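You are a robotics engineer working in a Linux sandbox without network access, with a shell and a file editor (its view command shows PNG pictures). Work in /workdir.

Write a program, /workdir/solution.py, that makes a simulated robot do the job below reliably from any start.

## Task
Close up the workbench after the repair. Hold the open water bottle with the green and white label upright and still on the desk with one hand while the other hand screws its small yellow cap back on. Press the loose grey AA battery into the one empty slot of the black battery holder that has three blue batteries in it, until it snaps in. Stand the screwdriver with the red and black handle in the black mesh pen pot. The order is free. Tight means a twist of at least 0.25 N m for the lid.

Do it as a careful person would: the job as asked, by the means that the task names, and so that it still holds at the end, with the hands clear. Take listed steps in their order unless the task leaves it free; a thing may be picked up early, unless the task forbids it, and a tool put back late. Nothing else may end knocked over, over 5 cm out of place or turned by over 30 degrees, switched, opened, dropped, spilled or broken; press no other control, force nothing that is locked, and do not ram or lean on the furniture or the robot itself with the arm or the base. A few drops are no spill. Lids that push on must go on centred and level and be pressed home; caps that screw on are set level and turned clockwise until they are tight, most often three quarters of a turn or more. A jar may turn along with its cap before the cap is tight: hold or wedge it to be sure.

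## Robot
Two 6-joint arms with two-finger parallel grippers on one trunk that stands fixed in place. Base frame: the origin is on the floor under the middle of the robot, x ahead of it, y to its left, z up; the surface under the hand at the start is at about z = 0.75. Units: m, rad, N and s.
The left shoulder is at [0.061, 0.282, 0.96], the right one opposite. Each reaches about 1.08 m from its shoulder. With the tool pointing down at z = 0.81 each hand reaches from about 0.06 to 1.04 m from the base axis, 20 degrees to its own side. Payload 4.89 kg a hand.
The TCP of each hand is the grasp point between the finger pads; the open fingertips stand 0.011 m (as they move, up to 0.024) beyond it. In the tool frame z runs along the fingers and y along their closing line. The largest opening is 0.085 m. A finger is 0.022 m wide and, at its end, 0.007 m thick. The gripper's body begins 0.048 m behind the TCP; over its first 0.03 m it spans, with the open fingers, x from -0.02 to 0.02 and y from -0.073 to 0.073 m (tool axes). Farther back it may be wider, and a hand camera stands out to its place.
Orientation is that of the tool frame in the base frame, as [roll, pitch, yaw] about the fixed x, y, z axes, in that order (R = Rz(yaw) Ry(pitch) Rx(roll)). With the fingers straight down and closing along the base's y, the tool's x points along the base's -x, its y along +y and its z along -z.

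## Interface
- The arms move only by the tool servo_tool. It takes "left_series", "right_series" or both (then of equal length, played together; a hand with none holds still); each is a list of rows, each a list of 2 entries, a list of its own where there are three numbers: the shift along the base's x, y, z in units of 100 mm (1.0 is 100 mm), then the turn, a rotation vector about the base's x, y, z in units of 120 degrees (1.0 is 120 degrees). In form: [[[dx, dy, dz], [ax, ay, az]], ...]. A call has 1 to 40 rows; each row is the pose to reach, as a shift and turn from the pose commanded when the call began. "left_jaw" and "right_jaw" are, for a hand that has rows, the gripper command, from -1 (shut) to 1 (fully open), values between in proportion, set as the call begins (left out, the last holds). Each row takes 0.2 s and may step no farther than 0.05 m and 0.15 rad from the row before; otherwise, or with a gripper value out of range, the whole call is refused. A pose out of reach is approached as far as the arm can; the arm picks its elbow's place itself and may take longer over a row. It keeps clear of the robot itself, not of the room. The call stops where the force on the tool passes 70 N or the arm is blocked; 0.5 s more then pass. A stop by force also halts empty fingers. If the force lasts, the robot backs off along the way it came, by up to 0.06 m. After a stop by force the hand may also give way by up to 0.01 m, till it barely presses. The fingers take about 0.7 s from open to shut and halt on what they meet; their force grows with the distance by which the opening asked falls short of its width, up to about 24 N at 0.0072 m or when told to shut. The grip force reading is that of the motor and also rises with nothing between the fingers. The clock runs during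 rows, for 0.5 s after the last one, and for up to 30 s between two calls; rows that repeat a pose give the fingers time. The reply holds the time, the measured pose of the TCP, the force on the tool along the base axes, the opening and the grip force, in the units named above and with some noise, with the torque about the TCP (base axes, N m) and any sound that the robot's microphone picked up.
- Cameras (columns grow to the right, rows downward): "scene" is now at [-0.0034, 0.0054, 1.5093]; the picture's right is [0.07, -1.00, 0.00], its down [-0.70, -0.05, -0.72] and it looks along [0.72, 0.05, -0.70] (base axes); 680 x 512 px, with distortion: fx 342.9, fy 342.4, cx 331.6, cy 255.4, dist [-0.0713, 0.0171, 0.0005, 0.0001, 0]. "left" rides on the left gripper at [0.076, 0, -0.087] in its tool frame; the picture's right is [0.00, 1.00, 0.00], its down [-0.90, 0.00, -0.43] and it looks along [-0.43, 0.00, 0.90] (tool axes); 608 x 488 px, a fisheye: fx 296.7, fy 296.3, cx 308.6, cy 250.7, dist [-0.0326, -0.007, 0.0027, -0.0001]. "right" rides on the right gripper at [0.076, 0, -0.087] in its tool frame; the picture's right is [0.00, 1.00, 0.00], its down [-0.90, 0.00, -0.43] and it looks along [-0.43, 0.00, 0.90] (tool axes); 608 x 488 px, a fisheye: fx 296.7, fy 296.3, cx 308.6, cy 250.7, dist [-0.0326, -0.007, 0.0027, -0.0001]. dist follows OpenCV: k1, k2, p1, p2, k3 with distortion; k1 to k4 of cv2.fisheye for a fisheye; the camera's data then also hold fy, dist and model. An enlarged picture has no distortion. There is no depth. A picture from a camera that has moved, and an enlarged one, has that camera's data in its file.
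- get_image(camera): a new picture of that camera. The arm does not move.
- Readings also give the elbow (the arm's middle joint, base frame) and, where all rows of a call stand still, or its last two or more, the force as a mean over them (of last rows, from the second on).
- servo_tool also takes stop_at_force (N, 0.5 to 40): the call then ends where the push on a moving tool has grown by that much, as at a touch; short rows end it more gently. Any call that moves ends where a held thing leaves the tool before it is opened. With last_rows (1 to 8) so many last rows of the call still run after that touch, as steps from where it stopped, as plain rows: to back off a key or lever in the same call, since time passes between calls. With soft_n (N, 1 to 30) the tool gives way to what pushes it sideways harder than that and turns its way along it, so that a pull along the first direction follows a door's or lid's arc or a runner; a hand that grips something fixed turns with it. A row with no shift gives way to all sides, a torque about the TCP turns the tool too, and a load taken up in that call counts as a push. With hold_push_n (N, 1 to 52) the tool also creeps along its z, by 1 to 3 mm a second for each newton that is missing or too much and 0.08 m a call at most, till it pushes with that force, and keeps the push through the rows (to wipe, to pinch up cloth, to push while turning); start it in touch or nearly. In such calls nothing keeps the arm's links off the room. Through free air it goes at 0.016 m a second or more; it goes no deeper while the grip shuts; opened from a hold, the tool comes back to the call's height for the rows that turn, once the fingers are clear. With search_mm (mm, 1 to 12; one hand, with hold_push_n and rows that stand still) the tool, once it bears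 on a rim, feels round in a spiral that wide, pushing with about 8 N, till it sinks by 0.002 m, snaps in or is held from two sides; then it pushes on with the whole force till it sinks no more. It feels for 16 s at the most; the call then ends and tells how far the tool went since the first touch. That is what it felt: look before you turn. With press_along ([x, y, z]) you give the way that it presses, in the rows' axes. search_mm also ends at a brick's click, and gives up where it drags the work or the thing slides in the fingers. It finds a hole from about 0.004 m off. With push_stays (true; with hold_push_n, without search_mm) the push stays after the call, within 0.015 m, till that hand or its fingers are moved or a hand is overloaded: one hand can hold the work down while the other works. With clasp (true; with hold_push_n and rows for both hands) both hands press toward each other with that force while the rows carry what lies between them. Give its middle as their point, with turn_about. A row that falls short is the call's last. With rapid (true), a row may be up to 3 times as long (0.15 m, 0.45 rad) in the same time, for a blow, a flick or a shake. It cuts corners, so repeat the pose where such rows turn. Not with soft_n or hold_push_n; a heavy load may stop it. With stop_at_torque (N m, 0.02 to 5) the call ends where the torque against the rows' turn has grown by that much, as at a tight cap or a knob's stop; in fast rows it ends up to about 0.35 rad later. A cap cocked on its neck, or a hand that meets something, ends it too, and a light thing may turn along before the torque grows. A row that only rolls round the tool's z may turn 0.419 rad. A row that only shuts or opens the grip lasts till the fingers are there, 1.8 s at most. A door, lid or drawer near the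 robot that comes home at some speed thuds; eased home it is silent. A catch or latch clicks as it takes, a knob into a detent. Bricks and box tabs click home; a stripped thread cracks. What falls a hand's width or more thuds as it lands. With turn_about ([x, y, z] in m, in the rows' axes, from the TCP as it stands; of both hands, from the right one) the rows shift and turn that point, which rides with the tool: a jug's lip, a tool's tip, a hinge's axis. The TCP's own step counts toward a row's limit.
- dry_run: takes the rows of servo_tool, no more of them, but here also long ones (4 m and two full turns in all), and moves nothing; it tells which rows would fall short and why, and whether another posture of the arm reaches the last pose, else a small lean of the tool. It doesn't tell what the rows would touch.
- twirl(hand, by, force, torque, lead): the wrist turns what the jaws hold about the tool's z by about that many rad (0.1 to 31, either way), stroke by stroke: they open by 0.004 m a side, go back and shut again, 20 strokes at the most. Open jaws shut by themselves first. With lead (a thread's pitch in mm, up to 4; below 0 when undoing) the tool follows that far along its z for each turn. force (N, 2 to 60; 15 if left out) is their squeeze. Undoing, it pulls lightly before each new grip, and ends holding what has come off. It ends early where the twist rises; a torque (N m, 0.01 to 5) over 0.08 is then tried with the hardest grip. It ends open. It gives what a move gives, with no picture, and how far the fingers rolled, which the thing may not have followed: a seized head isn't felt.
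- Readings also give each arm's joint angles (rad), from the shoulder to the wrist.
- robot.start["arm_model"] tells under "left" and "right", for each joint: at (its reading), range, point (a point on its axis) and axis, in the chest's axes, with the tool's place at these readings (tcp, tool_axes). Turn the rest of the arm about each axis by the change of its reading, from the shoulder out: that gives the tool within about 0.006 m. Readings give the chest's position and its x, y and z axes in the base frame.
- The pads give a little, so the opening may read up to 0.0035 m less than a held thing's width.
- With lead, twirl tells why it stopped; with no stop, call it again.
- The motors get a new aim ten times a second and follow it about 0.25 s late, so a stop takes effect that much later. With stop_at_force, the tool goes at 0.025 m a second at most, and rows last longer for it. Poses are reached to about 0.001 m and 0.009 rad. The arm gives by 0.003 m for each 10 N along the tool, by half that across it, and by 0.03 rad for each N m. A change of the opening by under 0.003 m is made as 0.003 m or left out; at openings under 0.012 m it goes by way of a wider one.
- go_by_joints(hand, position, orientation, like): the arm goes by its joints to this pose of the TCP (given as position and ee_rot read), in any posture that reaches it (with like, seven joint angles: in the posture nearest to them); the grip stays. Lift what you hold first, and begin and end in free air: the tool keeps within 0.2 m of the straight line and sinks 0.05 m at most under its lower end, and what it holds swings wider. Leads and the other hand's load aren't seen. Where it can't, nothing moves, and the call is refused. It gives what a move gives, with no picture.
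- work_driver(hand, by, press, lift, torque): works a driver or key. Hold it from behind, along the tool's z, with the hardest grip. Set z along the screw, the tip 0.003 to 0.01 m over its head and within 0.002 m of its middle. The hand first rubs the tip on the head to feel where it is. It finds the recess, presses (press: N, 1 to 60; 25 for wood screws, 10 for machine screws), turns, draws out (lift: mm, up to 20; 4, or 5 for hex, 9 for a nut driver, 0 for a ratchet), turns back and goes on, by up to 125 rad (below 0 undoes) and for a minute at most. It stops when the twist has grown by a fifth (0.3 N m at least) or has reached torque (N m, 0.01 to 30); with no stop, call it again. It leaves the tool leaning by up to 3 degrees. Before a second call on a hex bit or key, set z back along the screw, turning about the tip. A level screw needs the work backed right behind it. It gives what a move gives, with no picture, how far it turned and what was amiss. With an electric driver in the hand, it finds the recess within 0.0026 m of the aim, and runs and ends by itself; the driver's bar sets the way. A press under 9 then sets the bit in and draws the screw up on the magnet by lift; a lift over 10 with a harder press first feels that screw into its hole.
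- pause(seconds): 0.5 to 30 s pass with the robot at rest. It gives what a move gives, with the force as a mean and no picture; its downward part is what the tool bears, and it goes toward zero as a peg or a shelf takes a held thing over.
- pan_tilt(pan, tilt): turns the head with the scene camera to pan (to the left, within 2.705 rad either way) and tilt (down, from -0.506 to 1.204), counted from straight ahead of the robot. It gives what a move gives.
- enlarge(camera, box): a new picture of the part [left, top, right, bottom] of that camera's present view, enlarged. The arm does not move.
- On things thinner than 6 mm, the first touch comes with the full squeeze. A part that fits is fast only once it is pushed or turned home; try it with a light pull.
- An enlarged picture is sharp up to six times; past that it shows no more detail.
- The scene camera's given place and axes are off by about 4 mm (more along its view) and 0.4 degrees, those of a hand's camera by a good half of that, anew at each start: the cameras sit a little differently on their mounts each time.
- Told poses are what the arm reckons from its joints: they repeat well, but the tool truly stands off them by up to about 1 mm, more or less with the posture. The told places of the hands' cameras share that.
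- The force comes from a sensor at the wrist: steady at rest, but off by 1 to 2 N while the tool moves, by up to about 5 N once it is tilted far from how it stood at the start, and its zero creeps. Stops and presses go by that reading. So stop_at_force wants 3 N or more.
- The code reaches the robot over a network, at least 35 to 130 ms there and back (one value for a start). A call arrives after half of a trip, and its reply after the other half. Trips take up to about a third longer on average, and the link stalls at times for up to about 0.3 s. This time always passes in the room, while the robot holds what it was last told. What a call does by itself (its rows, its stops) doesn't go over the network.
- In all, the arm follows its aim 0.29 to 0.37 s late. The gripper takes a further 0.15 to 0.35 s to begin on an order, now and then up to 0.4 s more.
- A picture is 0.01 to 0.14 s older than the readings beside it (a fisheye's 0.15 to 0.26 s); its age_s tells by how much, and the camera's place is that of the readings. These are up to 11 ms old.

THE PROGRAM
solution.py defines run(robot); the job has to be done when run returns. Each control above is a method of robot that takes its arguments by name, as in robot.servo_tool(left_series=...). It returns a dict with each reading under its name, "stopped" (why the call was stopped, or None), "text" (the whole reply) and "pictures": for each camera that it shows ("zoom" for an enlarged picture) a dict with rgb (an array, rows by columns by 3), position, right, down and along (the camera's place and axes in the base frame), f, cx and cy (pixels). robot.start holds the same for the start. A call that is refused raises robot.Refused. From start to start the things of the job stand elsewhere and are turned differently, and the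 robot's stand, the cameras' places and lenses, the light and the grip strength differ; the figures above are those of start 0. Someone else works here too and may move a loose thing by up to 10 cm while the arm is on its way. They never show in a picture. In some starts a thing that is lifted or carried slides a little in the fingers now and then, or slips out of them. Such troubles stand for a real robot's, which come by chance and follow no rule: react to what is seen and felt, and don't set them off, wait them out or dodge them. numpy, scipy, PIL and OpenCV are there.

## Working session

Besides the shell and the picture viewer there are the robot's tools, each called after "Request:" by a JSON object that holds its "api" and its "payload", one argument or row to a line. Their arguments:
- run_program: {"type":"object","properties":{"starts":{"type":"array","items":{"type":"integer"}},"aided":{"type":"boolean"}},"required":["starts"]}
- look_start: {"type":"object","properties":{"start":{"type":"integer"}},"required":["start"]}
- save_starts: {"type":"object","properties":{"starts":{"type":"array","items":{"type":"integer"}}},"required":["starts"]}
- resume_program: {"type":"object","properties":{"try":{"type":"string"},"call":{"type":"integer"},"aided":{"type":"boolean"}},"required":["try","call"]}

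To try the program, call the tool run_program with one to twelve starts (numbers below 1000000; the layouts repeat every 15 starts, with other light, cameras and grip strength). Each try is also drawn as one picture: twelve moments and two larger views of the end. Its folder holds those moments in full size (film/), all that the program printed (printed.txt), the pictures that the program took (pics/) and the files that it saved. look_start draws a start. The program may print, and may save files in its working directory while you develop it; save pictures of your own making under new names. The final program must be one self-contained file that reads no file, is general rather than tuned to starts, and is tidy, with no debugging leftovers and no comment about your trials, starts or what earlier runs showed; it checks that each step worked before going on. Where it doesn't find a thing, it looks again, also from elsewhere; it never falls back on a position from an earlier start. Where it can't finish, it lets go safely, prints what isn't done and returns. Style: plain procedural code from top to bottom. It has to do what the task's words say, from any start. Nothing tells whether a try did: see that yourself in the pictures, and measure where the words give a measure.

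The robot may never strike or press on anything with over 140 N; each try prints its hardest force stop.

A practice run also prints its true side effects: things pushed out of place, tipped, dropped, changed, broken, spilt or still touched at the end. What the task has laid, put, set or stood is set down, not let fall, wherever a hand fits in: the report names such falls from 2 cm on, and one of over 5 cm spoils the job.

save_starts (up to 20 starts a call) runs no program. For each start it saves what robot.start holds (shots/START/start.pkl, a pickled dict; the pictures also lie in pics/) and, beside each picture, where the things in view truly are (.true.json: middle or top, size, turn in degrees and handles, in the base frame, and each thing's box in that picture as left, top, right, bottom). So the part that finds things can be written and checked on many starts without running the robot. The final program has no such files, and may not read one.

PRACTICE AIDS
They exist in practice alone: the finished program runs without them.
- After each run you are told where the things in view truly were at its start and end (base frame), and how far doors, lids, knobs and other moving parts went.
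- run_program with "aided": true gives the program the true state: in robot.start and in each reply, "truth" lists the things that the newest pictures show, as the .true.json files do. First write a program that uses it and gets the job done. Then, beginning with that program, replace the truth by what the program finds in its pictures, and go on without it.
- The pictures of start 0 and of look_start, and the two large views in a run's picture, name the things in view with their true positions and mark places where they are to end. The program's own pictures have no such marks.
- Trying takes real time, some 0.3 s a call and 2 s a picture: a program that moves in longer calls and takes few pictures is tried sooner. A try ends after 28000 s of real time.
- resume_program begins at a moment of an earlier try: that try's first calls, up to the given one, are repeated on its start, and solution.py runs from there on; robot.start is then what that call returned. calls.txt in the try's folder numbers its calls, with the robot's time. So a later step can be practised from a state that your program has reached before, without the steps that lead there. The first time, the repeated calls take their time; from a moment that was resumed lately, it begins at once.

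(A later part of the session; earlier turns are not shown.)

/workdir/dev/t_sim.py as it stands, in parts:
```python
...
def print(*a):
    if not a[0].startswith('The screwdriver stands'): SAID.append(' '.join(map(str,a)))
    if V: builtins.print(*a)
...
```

```bash
cd /workdir; sed -n 900,1270p solution.py
```

```text
            return True
    return False


def sight(hand, name):
    """Place a thing exactly, from where the hand is; tells if it was seen."""
    for wide_first in (False, True):
        if wide_first and not glance(hand_view(hand, things[name]["at"], 0.16), name):
            return False
        at, look = things[name]["at"], look_of(name, things[name]["axis"])
        sure, thing = detect(hand_view(hand, at, SPAN[look] + 0.02), name, at, 0.008, look)
        if sure > 0.7:
            things[name] = thing
            return True
    return False


def shows_hollow(hand):
    """Whether the cap, lying flat under the hand, has its open side up."""
    at = things["cap"]["at"]
    return matches(hand_view(hand, at, 0.04), "hollow", at, 0.005, 0.0004, [0.0])[0][0] > LEAST_FIT["hollow"]


def has_moved(hand, name, by=0.008):
    """Whether a thing shows somewhere else than where it was last placed."""
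    was = things[name]
    if sight(hand, name) and level_distance(was["at"], things[name]["at"]) > by:
        return True
    things[name] = was
    return False


def check_neighbours(hand, place):
    """Fail if the head sees that a tall thing near a pose of the hand has been moved; it reports each spot once."""
    for name in ("bottle", "pot"):
        if gap_to_posts(hand_balls(*place, FULL_OPENING), posts(set(things) - {name})) < 0.1:
            at = things[name]["at"]
            sure, thing = detect(head_view(at, 0.16), name, at, 0.12)
            if sure > 0.75 and all(level_distance(thing["at"], spot) > 0.025 for spot in [at] + state["reported"]):
                state["reported"].append(thing["at"])
                require(False, f"the {name} seems to have been moved")


def come_down(hand, place):
    """Lower the hand to a pose stage by stage, making sure that nothing tall has come into its way."""
    for stage in straight(pose(hand), place, 0.06):
        check_neighbours(hand, place)
        settle(hand, *stage)
    check_neighbours(hand, place)


def overlook(hand, name, sides=ANY_SIDE):
    """Go high over a thing, and bring its place and those of its neighbours up to date."""
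    require(name in things, f"the {name} was not found")
    for _ in range(3):
        spot = things[name]["at"]
        view = look_down(hand, spot, sides)
        for other in things:
            if other != name and other in loose and level_distance(things[other]["at"], spot) < 0.3:
                glance(view, other)
        require(glance(view, name) or sight(hand, name), f"the {name} is no longer there")
        if level_distance(things[name]["at"], spot) < 0.04:
            break


def watch(hand, name, busy=()):
    """Bring a hand to where its camera sees a thing, out of the way of the other arm's coming (busy) poses."""
    target, other, around = things[name]["at"], OTHER[hand], surroundings(hand)
    screen = np.vstack([around["other"]] + [body_balls(other, *place, FULL_OPENING) for place in busy])
    first = busy[-1] if busy else pose(other)
    _, coming = route(other, pose(other), first, FULL_OPENING, surroundings(other, alone=True), 0.05)
    around["other"] = np.vstack([screen] + [body_balls(other, *place, FULL_OPENING) for place in (coming or [])[::2]])
    options = []
    for side, way, distance in np.mgrid[2.1:4.3:1.05, 0:6.2:np.pi / 6, 0.06:0.37:0.06].reshape(3, -1).T:
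        p, frame = at_height(target + distance * heading(way), LOOK_HEIGHT), tool_frame(side)
        eye = p + frame @ LENS_PLACE
        across, down, along = (target - eye) @ frame @ LENS_AXES
        if abs(across) < along and abs(down) < 0.8 * along:
            line = np.c_[np.linspace(eye, target, 20), np.linspace(0, 0.045, 20)][3:-2]
            own = np.vstack([hand_balls(p, frame, reading(hand, "opening")), load_balls(hand, p, frame)])
            hidden = max(-gap_between(line, np.vstack([screen, own])), -gap_to_posts(line, posts([name])), 0)
            cost = wrist_cost(hand, p, frame) + 0.03 * level_distance(eye, target) + 0.6 * hidden
            options.append((cost, [(p, frame)]))
    _, room, poses = choose(hand, options, FULL_OPENING, around)
    require(room > 0, f"the {hand} hand has no place to watch the {name} from")
    travel(hand, *poses[0])


# ---------------------------------------------------------------- taking, carrying and putting down

WIDTH = {"cap": 2 * CAP_RADIUS, "battery": 2 * CELL_RADIUS, "screwdriver": 0.021}


def in_fingers(p, frame, thing):
    """A thing's middle and axis in the tool's frame, once the fingers have centred it."""
    between = vec(1, 0, 1)
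    return {"at": frame.T @ (thing["at"] - p) * between, "axis": unit(frame.T @ thing["axis"] * between)}


def carried(hand):
    """The middle and axis of what a hand carries, in the base frame."""
    p, frame = pose(hand)
    return {"at": p + frame @ held[hand]["at"], "axis": frame @ held[hand]["axis"]}


def pose_for(thing, at, axis, closing):
    """The tool's pose that brings a thing in the fingers to a place and axis, the fingers closing along a line."""
    closing, y = unit(closing - axis * (axis @ closing)), vec(0, 1, 0)
    frame = (np.column_stack([axis, closing, np.cross(axis, closing)])
             @ np.array([thing["axis"], y, np.cross(thing["axis"], y)]))
    return at - frame @ thing["at"], frame


def level_pose(thing, at, axis):
    """The same for a long thing that is to lie level, with the fingers pointing down."""
    both = [pose_for(thing, at, axis, sign * np.cross(UP, axis)) for sign in (1, -1)]
    return min(both, key=lambda place: place[1][2, 2])


def tip_height(p, frame, opening):
    """How high the lowest corner of the fingertips is over the desk."""
    corner = 0.011 * abs(frame[2, 0]) + (opening / 2 + 0.007) * abs(frame[2, 1])
    return p[2] + finger_reach(opening) * frame[2, 2] - corner - state["desk"]


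def tips(hand):
    return tip_height(*pose(hand), reading(hand, "opening"))


def holds(hand, name):
    return abs(reading(hand, "opening") - WIDTH[name]) < 0.005 and reading(hand, "grip_force") > 8


def close_view(hand, name, thing):
    p, frame = pose(hand)
    middle = thing["at"] + np.mean(WATCHED[name][:2]) * thing["axis"]
    return in_tool(hand_view(hand, p + frame @ middle, 0.04), p, frame)


def grip(hand, name, thing):
    """Shut the fingers on a thing and note how it looks between them."""
    set_jaw(hand, 0.0)
    require(holds(hand, name), f"the fingers missed the {name}")
    first = in_fingers(*pose(hand), thing)
    held[hand] = dict(first, name=name, first=first, view=close_view(hand, name, first))
    things.pop(name, None)


def follow(hand):
    """Make sure that a hand still has its thing, and measure how far that has slid since it was gripped."""
    name, first = held[hand]["name"], held[hand]["first"]
    require(holds(hand, name), f"the {name} slipped out")
    slide, agreement = slide_between(held[hand]["view"], close_view(hand, name, first), name, first)
    require(agreement > 0.2, f"the {name} has shifted too far in the fingers")
    held[hand].update(at=slid(first["at"], slide), axis=turn(vec(0, 1, 0), slide[2]) @ first["axis"])


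def let_go(hand, play_room):
    """Open the fingers, first barely so that the thing settles between them."""
    width = WIDTH[held.pop(hand)["name"]]
    set_jaw(hand, width + 0.004)
    set_jaw(hand, width + play_room)


def grasp_ways(name, axis):
    """Ways to come at a thing that lies with this axis: the camera's side, lean, roll and cost."""
    if name == "cap" and axis[2] < 0.5:  # only a steep lean lets the hand roll it over by a quarter turn
        sides = ANY_SIDE if axis[2] < -0.5 else [bearing(-axis), bearing(axis)]
        return [(side, lean, 0.0, 0.04 * (lean != 50 or heading(side) @ axis > 0.5))
                for side in sides for lean in (50, 0, 25, -20, 35)]
    if name == "cap":
        return [(side, lean, 0.0, 0.0005 * abs(lean)) for side in ANY_SIDE for lean in (0, 10, -10, 20, -20, 30)]
    if name == "battery":
        ways = [(bearing(sign * axis), lean, 0.008 * (sign > 0 or lean > 0) + 0.0003 * abs(lean))
                for sign in (-1, 1) for lean in (0, -12, 12, 30, 40, 50, 60)]
        return [(side, lean, roll, cost + 0.2 * abs(roll)) for side, lean, cost in ways for roll in (0.0, 0.15, -0.15)]
    ways = [(bearing(axis), lean, 0.0004 * abs(40 - lean)) for lean in (40, 50, 30, 15, 0)]
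    ways += [(bearing(-axis), lean, 0.0004 * (45 + lean)) for lean in (-25, -15, 0)]
    ways += [(bearing(-axis), lean, 0.1) for lean in (25, 45)]  # these serve only to lay it somewhere freer
    return [(side, lean, roll, cost + 0.08 * abs(roll))
            for side, lean, cost in ways for roll in (0, 0.2, -0.2, 0.35, -0.35)]


def grasp_poses(name, thing, side, lean, roll):
    """The pose that takes a thing with the fingertips just off the desk, and three that lead in from above."""
    frame = turn(heading(side), roll) @ tool_frame(side, np.radians(lean))
    point = thing["at"] - 0.050 * thing["axis"] * (name == "screwdriver")
    if name == "cap":
        point = point + frame[:, 0] * frame[2, 0] * (0.008 if abs(thing["axis"][2]) > 0.5 else -0.008)
    p = point - frame[:, 2] * (0.0025 + tip_height(point, frame, WIDTH[name]) / frame[2, 2])
    near = p - 0.04 * frame[:, 2]
    return [(p, frame), (near, frame), (near + 0.1 * UP, frame), (at_height(near, CLUTTER_HEIGHT + 0.05), frame)]


def plan_grasp(hand, name):
    """The best grasp; for a thing right at the clutter, one that reaches as little over its edge as it can."""
    around, options = surroundings(hand, ignore=[name]), []
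    for *way, cost in grasp_ways(name, things[name]["axis"]):
        poses = grasp_poses(name, things[name], *way)
        options.append((cost + wrist_cost(hand, *poses[0]), poses))
    for beyond in (0.05, 0.085, 0.13):
        around["back"] = max(state["back"], things[name]["at"][0] + beyond)
        worth, room, poses = choose(hand, options, WIDTH[name] + 0.02, around)
        if room > 0:
            break
    return worth - (around["back"] - state["back"]), room, poses


def pick_up(hand, name):
    """Take a thing off the desk, looking at it again on the way down, and lift it a little."""
    require(not held, "the hands are not free")
    set_jaw(hand, WIDTH[name] + 0.02)
    overlook(hand, name)
    if look_of(name, things[name]["axis"]) == "cap":
        things[name]["axis"] = -UP if shows_hollow(hand) else UP
    _, room, poses = plan_grasp(hand, name)
    require(room > 0, f"there is no room to take the {name}")
    travel(hand, *poses[-1])
    come_down(hand, poses[1])
    planned, wanted = things[name]["at"], in_fingers(*poses[0], things[name])
    for back in (0.025, 0.015):
        require(sight(hand, name) and level_distance(things[name]["at"], planned) < 0.012, f"the {name} has moved")
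        p, frame = pose_for(wanted, things[name]["at"], things[name]["axis"], poses[0][1][:, 1])
        settle(hand, p - back * frame[:, 2], frame)
    if feel_towards(hand, p, force=6.0, step=0.005):
        require(np.linalg.norm(pose(hand)[0] - p) < 0.005, f"the fingers met something beside the {name}")
        withdraw(hand, 0.002)
    grip(hand, name, things[name])
    move(hand, pose(hand)[0] + 0.025 * UP, step=0.008)
    follow(hand)


def plan_rest(hand):
    """The best way to lay what a hand carries on open desk, so that it can well be taken again; the cap top up."""
    name, here, closing = held[hand]["name"], carried(hand)["at"], pose(hand)[1][:, 1]
    around, options = surroundings(hand), []
    spots = [spot for spot in state["bare"] if gap_to_posts(np.array([[*spot, 0.0]]), around["posts"]) > 0.05]
    for spot in spots:
        for way in map(heading, np.radians(np.arange(0, 360, 45))):
            for axis in (UP, way, -UP) if name == "cap" else (way,):
                at = at_height(spot, MIDDLE_HEIGHT[look_of(name, axis)])
                p, frame = level_pose(held[hand], at, way) if axis is way else pose_for(held[hand], at, axis, way)
                if frame[2, 2] < -0.3:
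                    grasp = min(grasp_ways(name, axis), key=lambda grasp: grasp[3] - 0.001 * heading(grasp[0]) @ way)
                    again = grasp_poses(name, {"at": at, "axis": axis}, *grasp[:3])
                    poses = [(p, frame), *again, (p - 0.05 * frame[:, 2], frame), (p + 0.17 * UP, frame)]
                    cost = 0.02 * (1 - axis[2]) + 0.05 * level_distance(spot, here) - 0.001 * frame[:, 1] @ closing
                    options.append((cost + wrist_cost(hand, p, frame), poses))
    return choose(hand, options, WIDTH[name] + 0.02, around)


def put_down(hand):
    name = held[hand]["name"]
    _, room, poses = plan_rest(hand)
    require(room > 0, f"there is no room to put the {name} down")
    p, frame = poses[0]
    travel(hand, p + 0.04 * UP, frame)
    touched = feel_towards(hand, p - 0.015 * UP)
    laid = carried(hand)
    if not touched or pose(hand)[0][2] - p[2] > 0.012:
        state["bare"] = [spot for spot in state["bare"] if level_distance(spot, laid["at"]) > 0.1]
        require(False, "the desk was not felt where it should be")
    axis = np.round(laid["axis"][2]) * UP if abs(laid["axis"][2]) > 0.7 else heading(bearing(laid["axis"]))
    things[name] = {"at": at_height(laid["at"], MIDDLE_HEIGHT[look_of(name, axis)]), "axis": axis}
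    let_go(hand, 0.016)
    withdraw(hand, 0.05)


def touch_top(hand, spot, height, frame):
    """Come down with the fingers shut on a top that should be about this high; gives its height."""
    set_jaw(hand, 0.0)
    p = at_height(spot, height + finger_reach(0.0))
    settle(hand, p + 0.012 * UP, frame)
    feel_towards(hand, p - 0.012 * UP, step=0.001)
    return tips(hand)


# ---------------------------------------------------------------- the bottle's cap

LOOSE_CAP_TOP = BOTTLE_HEIGHT + CAP_HEIGHT / 2
TIGHT = 0.34  # N m at the wrist: the twist asked for, and a margin


def take_cap(hand):
    """Take the cap top up. One that lies otherwise is first rolled over on the desk, by whichever hand can do it."""
    taker = hand
    for _ in range(8):
        pick_up(taker, "cap")
        before = carried(taker)["axis"][2]
        if before > 0.9 and taker == hand:
            return
        put_down(taker)
        after = things["cap"]["axis"][2]
        if after < before + 0.5 or after > 0.9 and taker != hand:
            go_home(taker)
            taker = OTHER[taker]
    require(False, "the cap would not lie top up")


def plan_hold(hand):
    """The best way to take the bottle from the side, under the hand that will turn the cap."""
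    bottle, options = things["bottle"]["at"], []
    turning = [body_balls(OTHER[hand], at_height(bottle, BOTTLE_HEIGHT + 0.015), tool_frame(side), 0.04)
               for side in np.radians(np.arange(0, 360, 45))]
    turning = np.vstack([balls[4:23] for balls in turning] + [turning[0]])
    for side in np.radians(np.arange(0, 360, 10)):
        for dip in np.radians([14, 21, 28]):
            for camera_up in (False, True):
                frame = tool_frame(side, np.pi / 2 - dip) * (1 if camera_up else vec(-1, -1, 1))
                p = at_height(bottle, 0.11) - 0.003 * heading(side)
                poses = [(p - back * heading(side), frame) for back in (0.0, 0.04, 0.075)]
                poses.append((poses[-1][0] + 0.12 * UP, frame))
                gap = gap_between(body_balls(hand, p, frame, FULL_OPENING), turning)
                if gap > 0.004:
                    cost = wrist_cost(hand, p, frame) + 0.005 * dip * (1 + camera_up) + max(0.025 - gap, 0)
                    options.append((cost, poses))
    return choose(hand, options, FULL_OPENING, surroundings(hand, ignore=["bottle", "cap"], alone=True))


def plan_turning(hand, alone=False):
    """The best way for a hand to stand upright over the bottle."""
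    options = []
    for frame in map(tool_frame, ANY_SIDE):
        poses = [(at_height(things["bottle"]["at"], BOTTLE_HEIGHT + up), frame) for up in (0.02, 0.085)]
        options.append((wrist_cost(hand, *poses[0]), poses))
    return choose(hand, options, WIDTH["cap"] + 0.016, surroundings(hand, ["bottle"], alone))


def hold_bottle(hand):
    """Close a hand round the bottle while the other hand's camera watches that it stays where it was."""
    require(sight(OTHER[hand], "bottle"), "the bottle is no longer there")
    _, room, poses = plan_hold(hand)
    require(room > 0, "there is no room to hold the bottle")
    watch(OTHER[hand], "bottle", poses)
    set_jaw(hand, FULL_OPENING)
    travel(hand, *poses[3])
    require(not has_moved(OTHER[hand], "bottle"), "the bottle has moved")
    come_down(hand, poses[2])
    require(not has_moved(OTHER[hand], "bottle"), "the bottle has moved")
    state["steady"] = hand
    require(not feel_towards(hand, poses[0][0], step=0.005), "the hand met something beside the bottle")
    settle(hand, *poses[0])
    set_jaw(hand, 2 * BOTTLE_RADIUS + 0.003)
    require(set_jaw(hand, 2 * BOTTLE_RADIUS - 0.011) > 2 * BOTTLE_RADIUS - 0.008, "the fingers missed the bottle")


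def let_go_of_bottle():
    hand, state["steady"] = state["steady"], None
    set_jaw(hand, max(2 * BOTTLE_RADIUS + 0.003, reading(hand, "opening")))
    set_jaw(hand, FULL_OPENING)
    p, frame = pose(hand)
    move(hand, p - 0.075 * heading(bearing(frame[:, 2])), step=0.01)


def over_neck(hand):
    """Bring the hand upright over the held bottle and place the neck exactly."""
    _, room, poses = plan_turning(hand)
    require(room > 0, "there is no room over the bottle")
    travel(hand, *poses[1])
    require(sight(hand, "bottle"), "the bottle's neck was not seen")
    return at_height(things["bottle"]["at"], BOTTLE_HEIGHT), poses[1][1]


def set_cap_on(hand):
    """Set the cap level on the neck, feeling round for it if it comes down on the rim."""
    for _ in range(3):
        neck, upright = over_neck(hand)
        for up in (0.025, 0.012):
            follow(hand)
            p, frame = pose_for(held[hand], neck, UP, upright[:, 1])
            settle(hand, p + up * UP, frame)
```

```bash
cd /workdir; sed -n 1270,1600p solution.py
```

```text
            settle(hand, p + up * UP, frame)
        require(feel_towards(hand, p - 0.007 * UP, step=0.001), "the bottle's neck was not felt")
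        if carried(hand)["at"][2] - neck[2] > 0.003:
            hold_still(hand, hold_push_n=6, search_mm=5, press_along=[0, 0, -1])
        if carried(hand)["at"][2] - neck[2] < 0.003:
            let_go(hand, 0.012)
            loose.remove("cap")
            move(hand, pose(hand)[0] + 0.035 * UP)
            return neck, upright
        move(hand, pose(hand)[0] + 0.03 * UP, step=0.008)
    require(False, "the cap would not sit on the neck")


def straddle_cap(hand, neck):
    """From a touch on the cap's top, open the fingers and lower them to its sides."""
    frame = tool_frame(bearing(pose(hand)[1][:, 0]))
    top = tips(hand)
    move(hand, pose(hand)[0] + 0.004 * UP)
    set_jaw(hand, WIDTH["cap"] + 0.012)
    settle(hand, at_height(neck, top - 0.0105 + finger_reach(WIDTH["cap"])), frame)


def tighten(hand):
    """Turn the cap on by small steps till the wrist feels that it is tight; gives the twist that it reached."""
    rest = reading(hand, "torque")[2]
    set_jaw(hand, 0.0)
    for _ in range(30):
        if reading(hand, "torque")[2] - rest >= TIGHT:
            break
        p, frame = pose(hand)
        play(hand, [(p, turn(UP, -0.012) @ frame)] * 3)
    return reading(hand, "torque")[2] - rest


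def screw_cap_down(hand, neck, frame):
    """Screw the cap tight and check that it went down the thread; one that did not is taken off again."""
    before = touch_top(hand, neck, LOOSE_CAP_TOP, frame)
    if before < LOOSE_CAP_TOP - 0.008:
        loose.append("cap")
        require(False, "the cap is not on the bottle")
    straddle_cap(hand, neck)
    for _ in range(3):
        command("twirl", hand=hand, by=7.0, force=12, torque=0.08, lead=3.0)
        twist = tighten(hand)
        set_jaw(hand, WIDTH["cap"] + 0.012)
        if twist >= TIGHT:
            break
    withdraw(hand, 0.025)
    after = touch_top(hand, neck, LOOSE_CAP_TOP, tool_frame(bearing(pose(hand)[1][:, 0])))
    if twist >= TIGHT and (before - after > 0.0015 or after < LOOSE_CAP_TOP - 0.002):
        print(f"The cap went {1000 * (before - after):.1f} mm down its thread and took a twist of {twist:.2f} N m.")
        return withdraw(hand, 0.05)
    straddle_cap(hand, neck)
    command("twirl", hand=hand, by=-9.0, force=20, lead=-3.0)
    grip(hand, "cap", {"at": pose(hand)[0] - (finger_reach(WIDTH["cap"]) - 0.004) * UP, "axis": UP})
    if feel_towards(hand, pose(hand)[0] + 0.02 * UP, force=6.0):
        let_go(hand, 0.012)
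    else:
        loose.append("cap")
    require(False, "the cap did not screw down")


def cap_bottle():
    require("bottle" in things, "the bottle was not found")
    worth = {hand: min(plan_hold(hand)[0], plan_turning(OTHER[hand], alone=True)[0]) for hand in HANDS}
    steady = "left" if worth["left"] > worth["right"] - 0.008 else "right"
    hand = OTHER[steady]
    if "cap" in loose:
        take_cap(hand)
    overlook(hand, "bottle")
    hold_bottle(steady)
    screw_cap_down(hand, *(set_cap_on(hand) if "cap" in loose else over_neck(hand)))


# ---------------------------------------------------------------- the battery

CELL_TOP = 0.019  # where the fingertips meet the batteries that are home in the holder


def pinch_stray(hand, stray, side, lean, shift):
    """Feel a way down astride the battery among the clutter, and lift it out; tells if it came."""
    sure, seen = detect(look_down(hand, stray["at"], side + vec(0, 0.3, -0.3)), "battery", stray["at"], 0.04, "stray")
    require(sure > 0.6, "the battery is no longer there")
    axis = seen["axis"] * np.sign(seen["axis"] @ heading(side))
    stray.update(at=seen["at"], axis=axis)
    poses = grasp_poses("battery", dict(stray, at=stray["at"] + shift * axis), bearing(axis), lean, 0.0)
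    if choose(hand, [(0.0, poses)], 0.03, dict(surroundings(hand), back=np.inf))[1] <= 0:
        return False
    (p, frame), (near, _), _, (above, _) = poses
    set_jaw(hand, WIDTH["battery"] + 0.011)
    travel(hand, above, frame)
    if not feel_towards(hand, near, step=0.005):
        feel_towards(hand, p)
        withdraw(hand, 0.0015)
        low = pose(hand)[0]
        if abs(set_jaw(hand, 0.0) - WIDTH["battery"]) < 0.002:
            grip(hand, "battery", dict(stray, at=at_height(stray["at"], tips(hand) - 0.002)))
            if not feel_towards(hand, near) and not feel_towards(hand, above, step=0.005):
                return True
            feel_towards(hand, low)
            del held[hand]
        set_jaw(hand, WIDTH["battery"] + 0.011)
        move(hand, near, step=0.008)
    move(hand, above, step=0.012)
    return False


def recover_battery(hand):
    """Find the battery round where it slipped out. From among the clutter, bring it back to open desk."""
    stray, slot = find_stray(hand, at_height(state["fell"]["battery"], 0.0)), things["holder"]
    if stray is None or stray["at"][0] < state["back"] - 0.015:
        return
    things.pop("battery", None)
    if level_distance(stray["at"], slot["at"]) < 0.008 and abs(stray["axis"] @ slot["axis"]) > 0.98:
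        return loose.remove("battery")
    free = bearing(min(stray["axis"], -stray["axis"], key=slot["axis"].dot))  # the camera's side at the holder
    for shift in (0.0, 0.016, -0.016):
        for side, lean in ((free, 0), (free + np.pi, 35), (free, -20)):
            if pinch_stray(hand, stray, side, lean, shift):
                return put_down(hand)
    del state["fell"]["battery"]
    require(False, "the battery could not be got out of the clutter")


def take_battery(hand):
    """Take the battery with the fingers upright and its minus end toward the camera; else lay it down to try anew."""
    other_end = 1.0
    for _ in range(4):
        pick_up(hand, "battery")
        upright = pose(hand)[1][2, 0] < 0.1
        if upright:
            battery = carried(hand)
            near = np.sign(held[hand]["axis"][0])
            end = battery["at"] + near * battery["axis"] * CELL_LENGTH / 2
            rim = rim_darkness(hand_view(hand, end, 0.02), end, near * battery["axis"])
            minus = rim > min(0.25, other_end + 0.08)
            for record in (held[hand], held[hand]["first"]):
                record["axis"] = record["axis"] * (-near if minus else near)
            if minus:
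                return
            other_end = rim
        put_down(hand)
    require(False, "the battery's ends could not be told apart")


def lay_in_slot(hand):
    """Lower the battery into the slot, shifting it lengthwise if it comes down on an end wall."""
    overlook(hand, "holder", [bearing(-things["holder"]["axis"])])
    for shift in (0.0, 0.0025, -0.0025, 0.0):
        follow(hand)
        slot = things["holder"]
        move(hand, *level_pose(held[hand], at_height(slot["at"], 0.07) + 0.035 * slot["axis"], slot["axis"]))
        require(sight(hand, "holder") and level_distance(things["holder"]["at"], slot["at"]) < 0.012,
                "the holder has moved")
        slot = things["holder"]
        for height in (0.045, 0.034):
            follow(hand)
            p, frame = level_pose(held[hand], at_height(slot["at"], height) + shift * slot["axis"], slot["axis"])
            settle(hand, p, frame)
        require(feel_towards(hand, p - 0.022 * UP, step=0.001), "the holder was not felt")
        if min(tips(hand) - CELL_TOP, carried(hand)["at"][2] - state["desk"] - 0.0235) < 0.0018:
            break
    move(hand, pose(hand)[0] + 0.001 * UP)
    let_go(hand, 0.008)
    loose.remove("battery")
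    move(hand, pose(hand)[0] + 0.03 * UP)


def press_home(hand):
    """Press the battery till it snaps in; one that lies askew is taken out again."""
    slot = things["holder"]
    frame = tool_frame(bearing(-slot["axis"]))
    top, snapped = touch_top(hand, slot["at"], CELL_TOP + 0.005, frame), False
    for force in (16, 26, 36):
        if CELL_TOP + 0.002 < top < CELL_TOP + 0.008:
            snapped |= "snap" in hold_still(hand, 10, hold_push_n=force)["text"]
            top = tips(hand)
    withdraw(hand, 0.03)
    if abs(top - CELL_TOP) <= 0.002:
        print("The battery " + "snapped in and " * snapped + "lies level with the others.")
        return
    loose.append("battery")
    require(top > CELL_TOP, "the battery is not in the slot")
    set_jaw(hand, WIDTH["battery"] + 0.016)
    feel_towards(hand, at_height(slot["at"], CELL_TOP + finger_reach(WIDTH["battery"])), step=0.001)
    withdraw(hand, 0.0015)
    grip(hand, "battery", {"at": at_height(slot["at"], top - CELL_RADIUS), "axis": slot["axis"]})
    require(False, "the battery lay askew in the slot")


def fit_battery():
    if "holder" not in things:
        find_holder()
    hand = "left" if things["holder"]["at"][1] > 0 else "right"
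    if "battery" in loose and "battery" in state["fell"]:
        recover_battery(hand)
    if "battery" in loose:
        take_battery(hand)
        lay_in_slot(hand)
    else:
        look_down(hand, things["holder"]["at"], [bearing(-things["holder"]["axis"])])
    press_home(hand)


# ---------------------------------------------------------------- the screwdriver


def plan_pot(hand, thing):
    """The best way to lower a screwdriver, held like this, tip first and leaning a little into the pot."""
    floor, options = at_height(things["pot"]["at"], 0.004), []
    rim = np.array([[floor[0], floor[1], POT_RADIUS, POT_HEIGHT]])
    for side in np.radians(np.arange(0, 360, 45)):
        axis = -(UP * np.cos(0.22) + heading(side) * np.sin(0.22))
        for closing in map(heading, ANY_SIDE):
            p, frame = pose_for(thing, floor - axis * DRIVER_LENGTH / 2, axis, closing)
            poses = [(p + shift, frame) for shift in (0, -0.015 * UP, 0.06 * UP, -0.05 * frame[:, 2], 0.125 * UP)]
            if gap_to_posts(hand_balls(p, frame, 0.045), rim) > 0.004:
                options.append((wrist_cost(hand, p, frame) + 0.01 * (1 + frame[2, 2]), poses))
    return choose(hand, options, 0.045, surroundings(hand, ignore=["screwdriver", "pot"]))


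def screwdriver_worth(hand):
    """How well a hand could both take the screwdriver and stand it in the pot; taking it counts for more."""
    worth, _, poses = plan_grasp(hand, "screwdriver")
    return min(worth, max(plan_pot(hand, in_fingers(*poses[0], things["screwdriver"]))[0], -0.5))


def red_over_pot(hand):
    """Whether the hand's camera sees the screwdriver's red handle over the pot's rim."""
    middle = at_height(things["pot"]["at"], POT_HEIGHT)
    view = hand_view(hand, middle, 0.07)
    red = [level_map(view, colours(view)["red"], middle, 55, 0.001, height)
           for height in np.arange(0.085, 0.125, 0.004)]
    return np.nan_to_num(red).max() > 0.5


def stand_screwdriver():
    require("screwdriver" in things and "pot" in things, "the screwdriver or the pot was not found")
    hand = "left" if screwdriver_worth("left") > screwdriver_worth("right") + 0.005 else "right"
    pick_up(hand, "screwdriver")
    watch(hand, "pot")
    require(sight(hand, "pot"), "the pot is no longer there")
    follow(hand)
    _, room, poses = plan_pot(hand, held[hand])
    require(room > 0, "there is no room at the pot")
    watch(OTHER[hand], "pot", poses)
    travel(hand, *poses[-1])
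    p, frame = poses[0]
    middle, axis = p + frame @ held[hand]["at"], frame @ held[hand]["axis"]
    follow(hand)
    p, frame = pose_for(held[hand], middle, axis, frame[:, 1])
    settle(hand, p + 0.12 * UP, frame)
    require(not has_moved(OTHER[hand], "pot"), "the pot has moved")
    check_neighbours(hand, (p, frame))
    touched = feel_towards(hand, p - 0.015 * UP, step=0.005)
    require(touched and pose(hand)[0][2] - p[2] < 0.012, "the screwdriver did not reach the pot's floor")
    require(not has_moved(OTHER[hand], "pot", by=0.02), "the pot has moved")
    let_go(hand, 0.025)
    state["potted"] = True
    withdraw(hand, 0.06)
    require(red_over_pot(hand) or red_over_pot(OTHER[hand]), "the screwdriver was not seen in the pot")
    loose.remove("screwdriver")
    print("The screwdriver stands in the pot.")


# ---------------------------------------------------------------- the whole job


def clear_hand(hand):
    """Let go of the bottle or put down what the hand still carries, and take the hand out of the way."""
    if hand == state["steady"]:
        let_go_of_bottle()
        return go_home(hand)
    if hand in held and not holds(hand, held[hand]["name"]):
        state["fell"][held.pop(hand)["name"]] = pose(hand)[0]
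    if hand not in held and reading(hand, "opening") > 0.003 and reading(hand, "grip_force") > 8:
        set_jaw(hand, reading(hand, "opening") + 0.012)
    p, frame = pose(hand)
    if p[2] < state["desk"] + 0.26 and frame[2, 2] < -0.1:
        from_wrist = 0.242 * frame[:, 2] * vec(1, 1, 0)
        move(hand, in_reach(hand, p - from_wrist, 0.28) + from_wrist, step=0.015)
    if hand in held:
        put_down(hand)
    go_home(hand)


def clear_hands():
    """Clear both hands, the one at the bottle last, and each once more if it was hindered."""
    waiting = sorted(HANDS, key=lambda hand: hand == state["steady"])
    for hand in waiting * 2:
        try:
            if hand in waiting:
                clear_hand(hand)
                waiting.remove(hand)
        except (RuntimeError, state["robot"].Refused) as trouble:
            print(f"While clearing the hands: {trouble}.")


def run(robot):
    state.update(robot=robot, reading=robot.start, desk=0.75, back=0.45, steady=None, potted=False, reported=[],
                 fell={}, barred={hand: [] for hand in HANDS}, mount={hand: np.zeros(6) for hand in HANDS},
                 cast={camera: np.zeros(2) for camera in HANDS + ("scene",)})
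    things.clear()
    held.clear()
    loose[:] = ["bottle", "pot", "cap", "battery", "screwdriver"]
    jobs = [("find the things", survey), ("cap the bottle", cap_bottle), ("fit the battery", fit_battery),
            ("stand the screwdriver in the pot", stand_screwdriver)]
    tries, upset = dict.fromkeys([words for words, _ in jobs], 0), False
    clear_hands()
    while jobs and tries[jobs[0][0]] < 5:
        words, job = jobs.pop(0)
        tries[words] += 1
        try:
            if upset and job is not survey:
                search_further(best_finds(strip_tour(0.15, (0.0,)), loose))
            job()
            upset = False
        except (RuntimeError, ValueError, robot.Refused) as trouble:
            print(f"Could not yet {words}: {trouble}.")
            jobs.insert(0 if job is survey else len(jobs), (words, job))
            upset = True
        clear_hands()
    for words, _ in jobs:
        print(f"Not done: {words}.")
```

```bash
cd /workdir; python - <<'E'
import ast,re
src=open('solution.py').read()
t=ast.parse(src)
names=[]
for n in t.body:
    if isinstance(n,ast.FunctionDef): names.append(n.name)
    elif isinstance(n,ast.Assign):
        for tg in n.targets:
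            for x in ast.walk(tg):
                if isinstance(x,ast.Name): names.append(x.id)
for n in names:
    if len(re.findall(r'\b'+n+r'\b',src))<2: print('unused',n)
import builtins
top=set(names)|{'cv2','np','least_squares','Rotation'}|set(dir(builtins))
for f in t.body:
    if isinstance(f,ast.FunctionDef):
        st={x.id for x in ast.walk(f) if isinstance(x,ast.Name) and isinstance(x.ctx,ast.Store)}
        args={a.arg for x in ast.walk(f) if isinstance(x,ast.arguments) for a in x.args+([x.vararg] if x.vararg else [])+([x.kwarg] if x.kwarg else [])}
        defs={x.name for x in ast.walk(f) if isinstance(x,(ast.FunctionDef,ast.ExceptHandler))}
        ld={x.id for x in ast.walk(f) if isinstance(x,ast.Name) and isinstance(x.ctx,ast.Load)}
        for n in ld-st-args-top-defs: print('undefined',f.name,n)
        for n in (st|args)-ld-{'_'}: print('unused local',f.name,n)
E
cp solution.py /tmp/w/final_041.py
```

```text
unused run
unused local ring slant
unused local boxes slant
unused local matches fit
unused local check_neighbours hand
```

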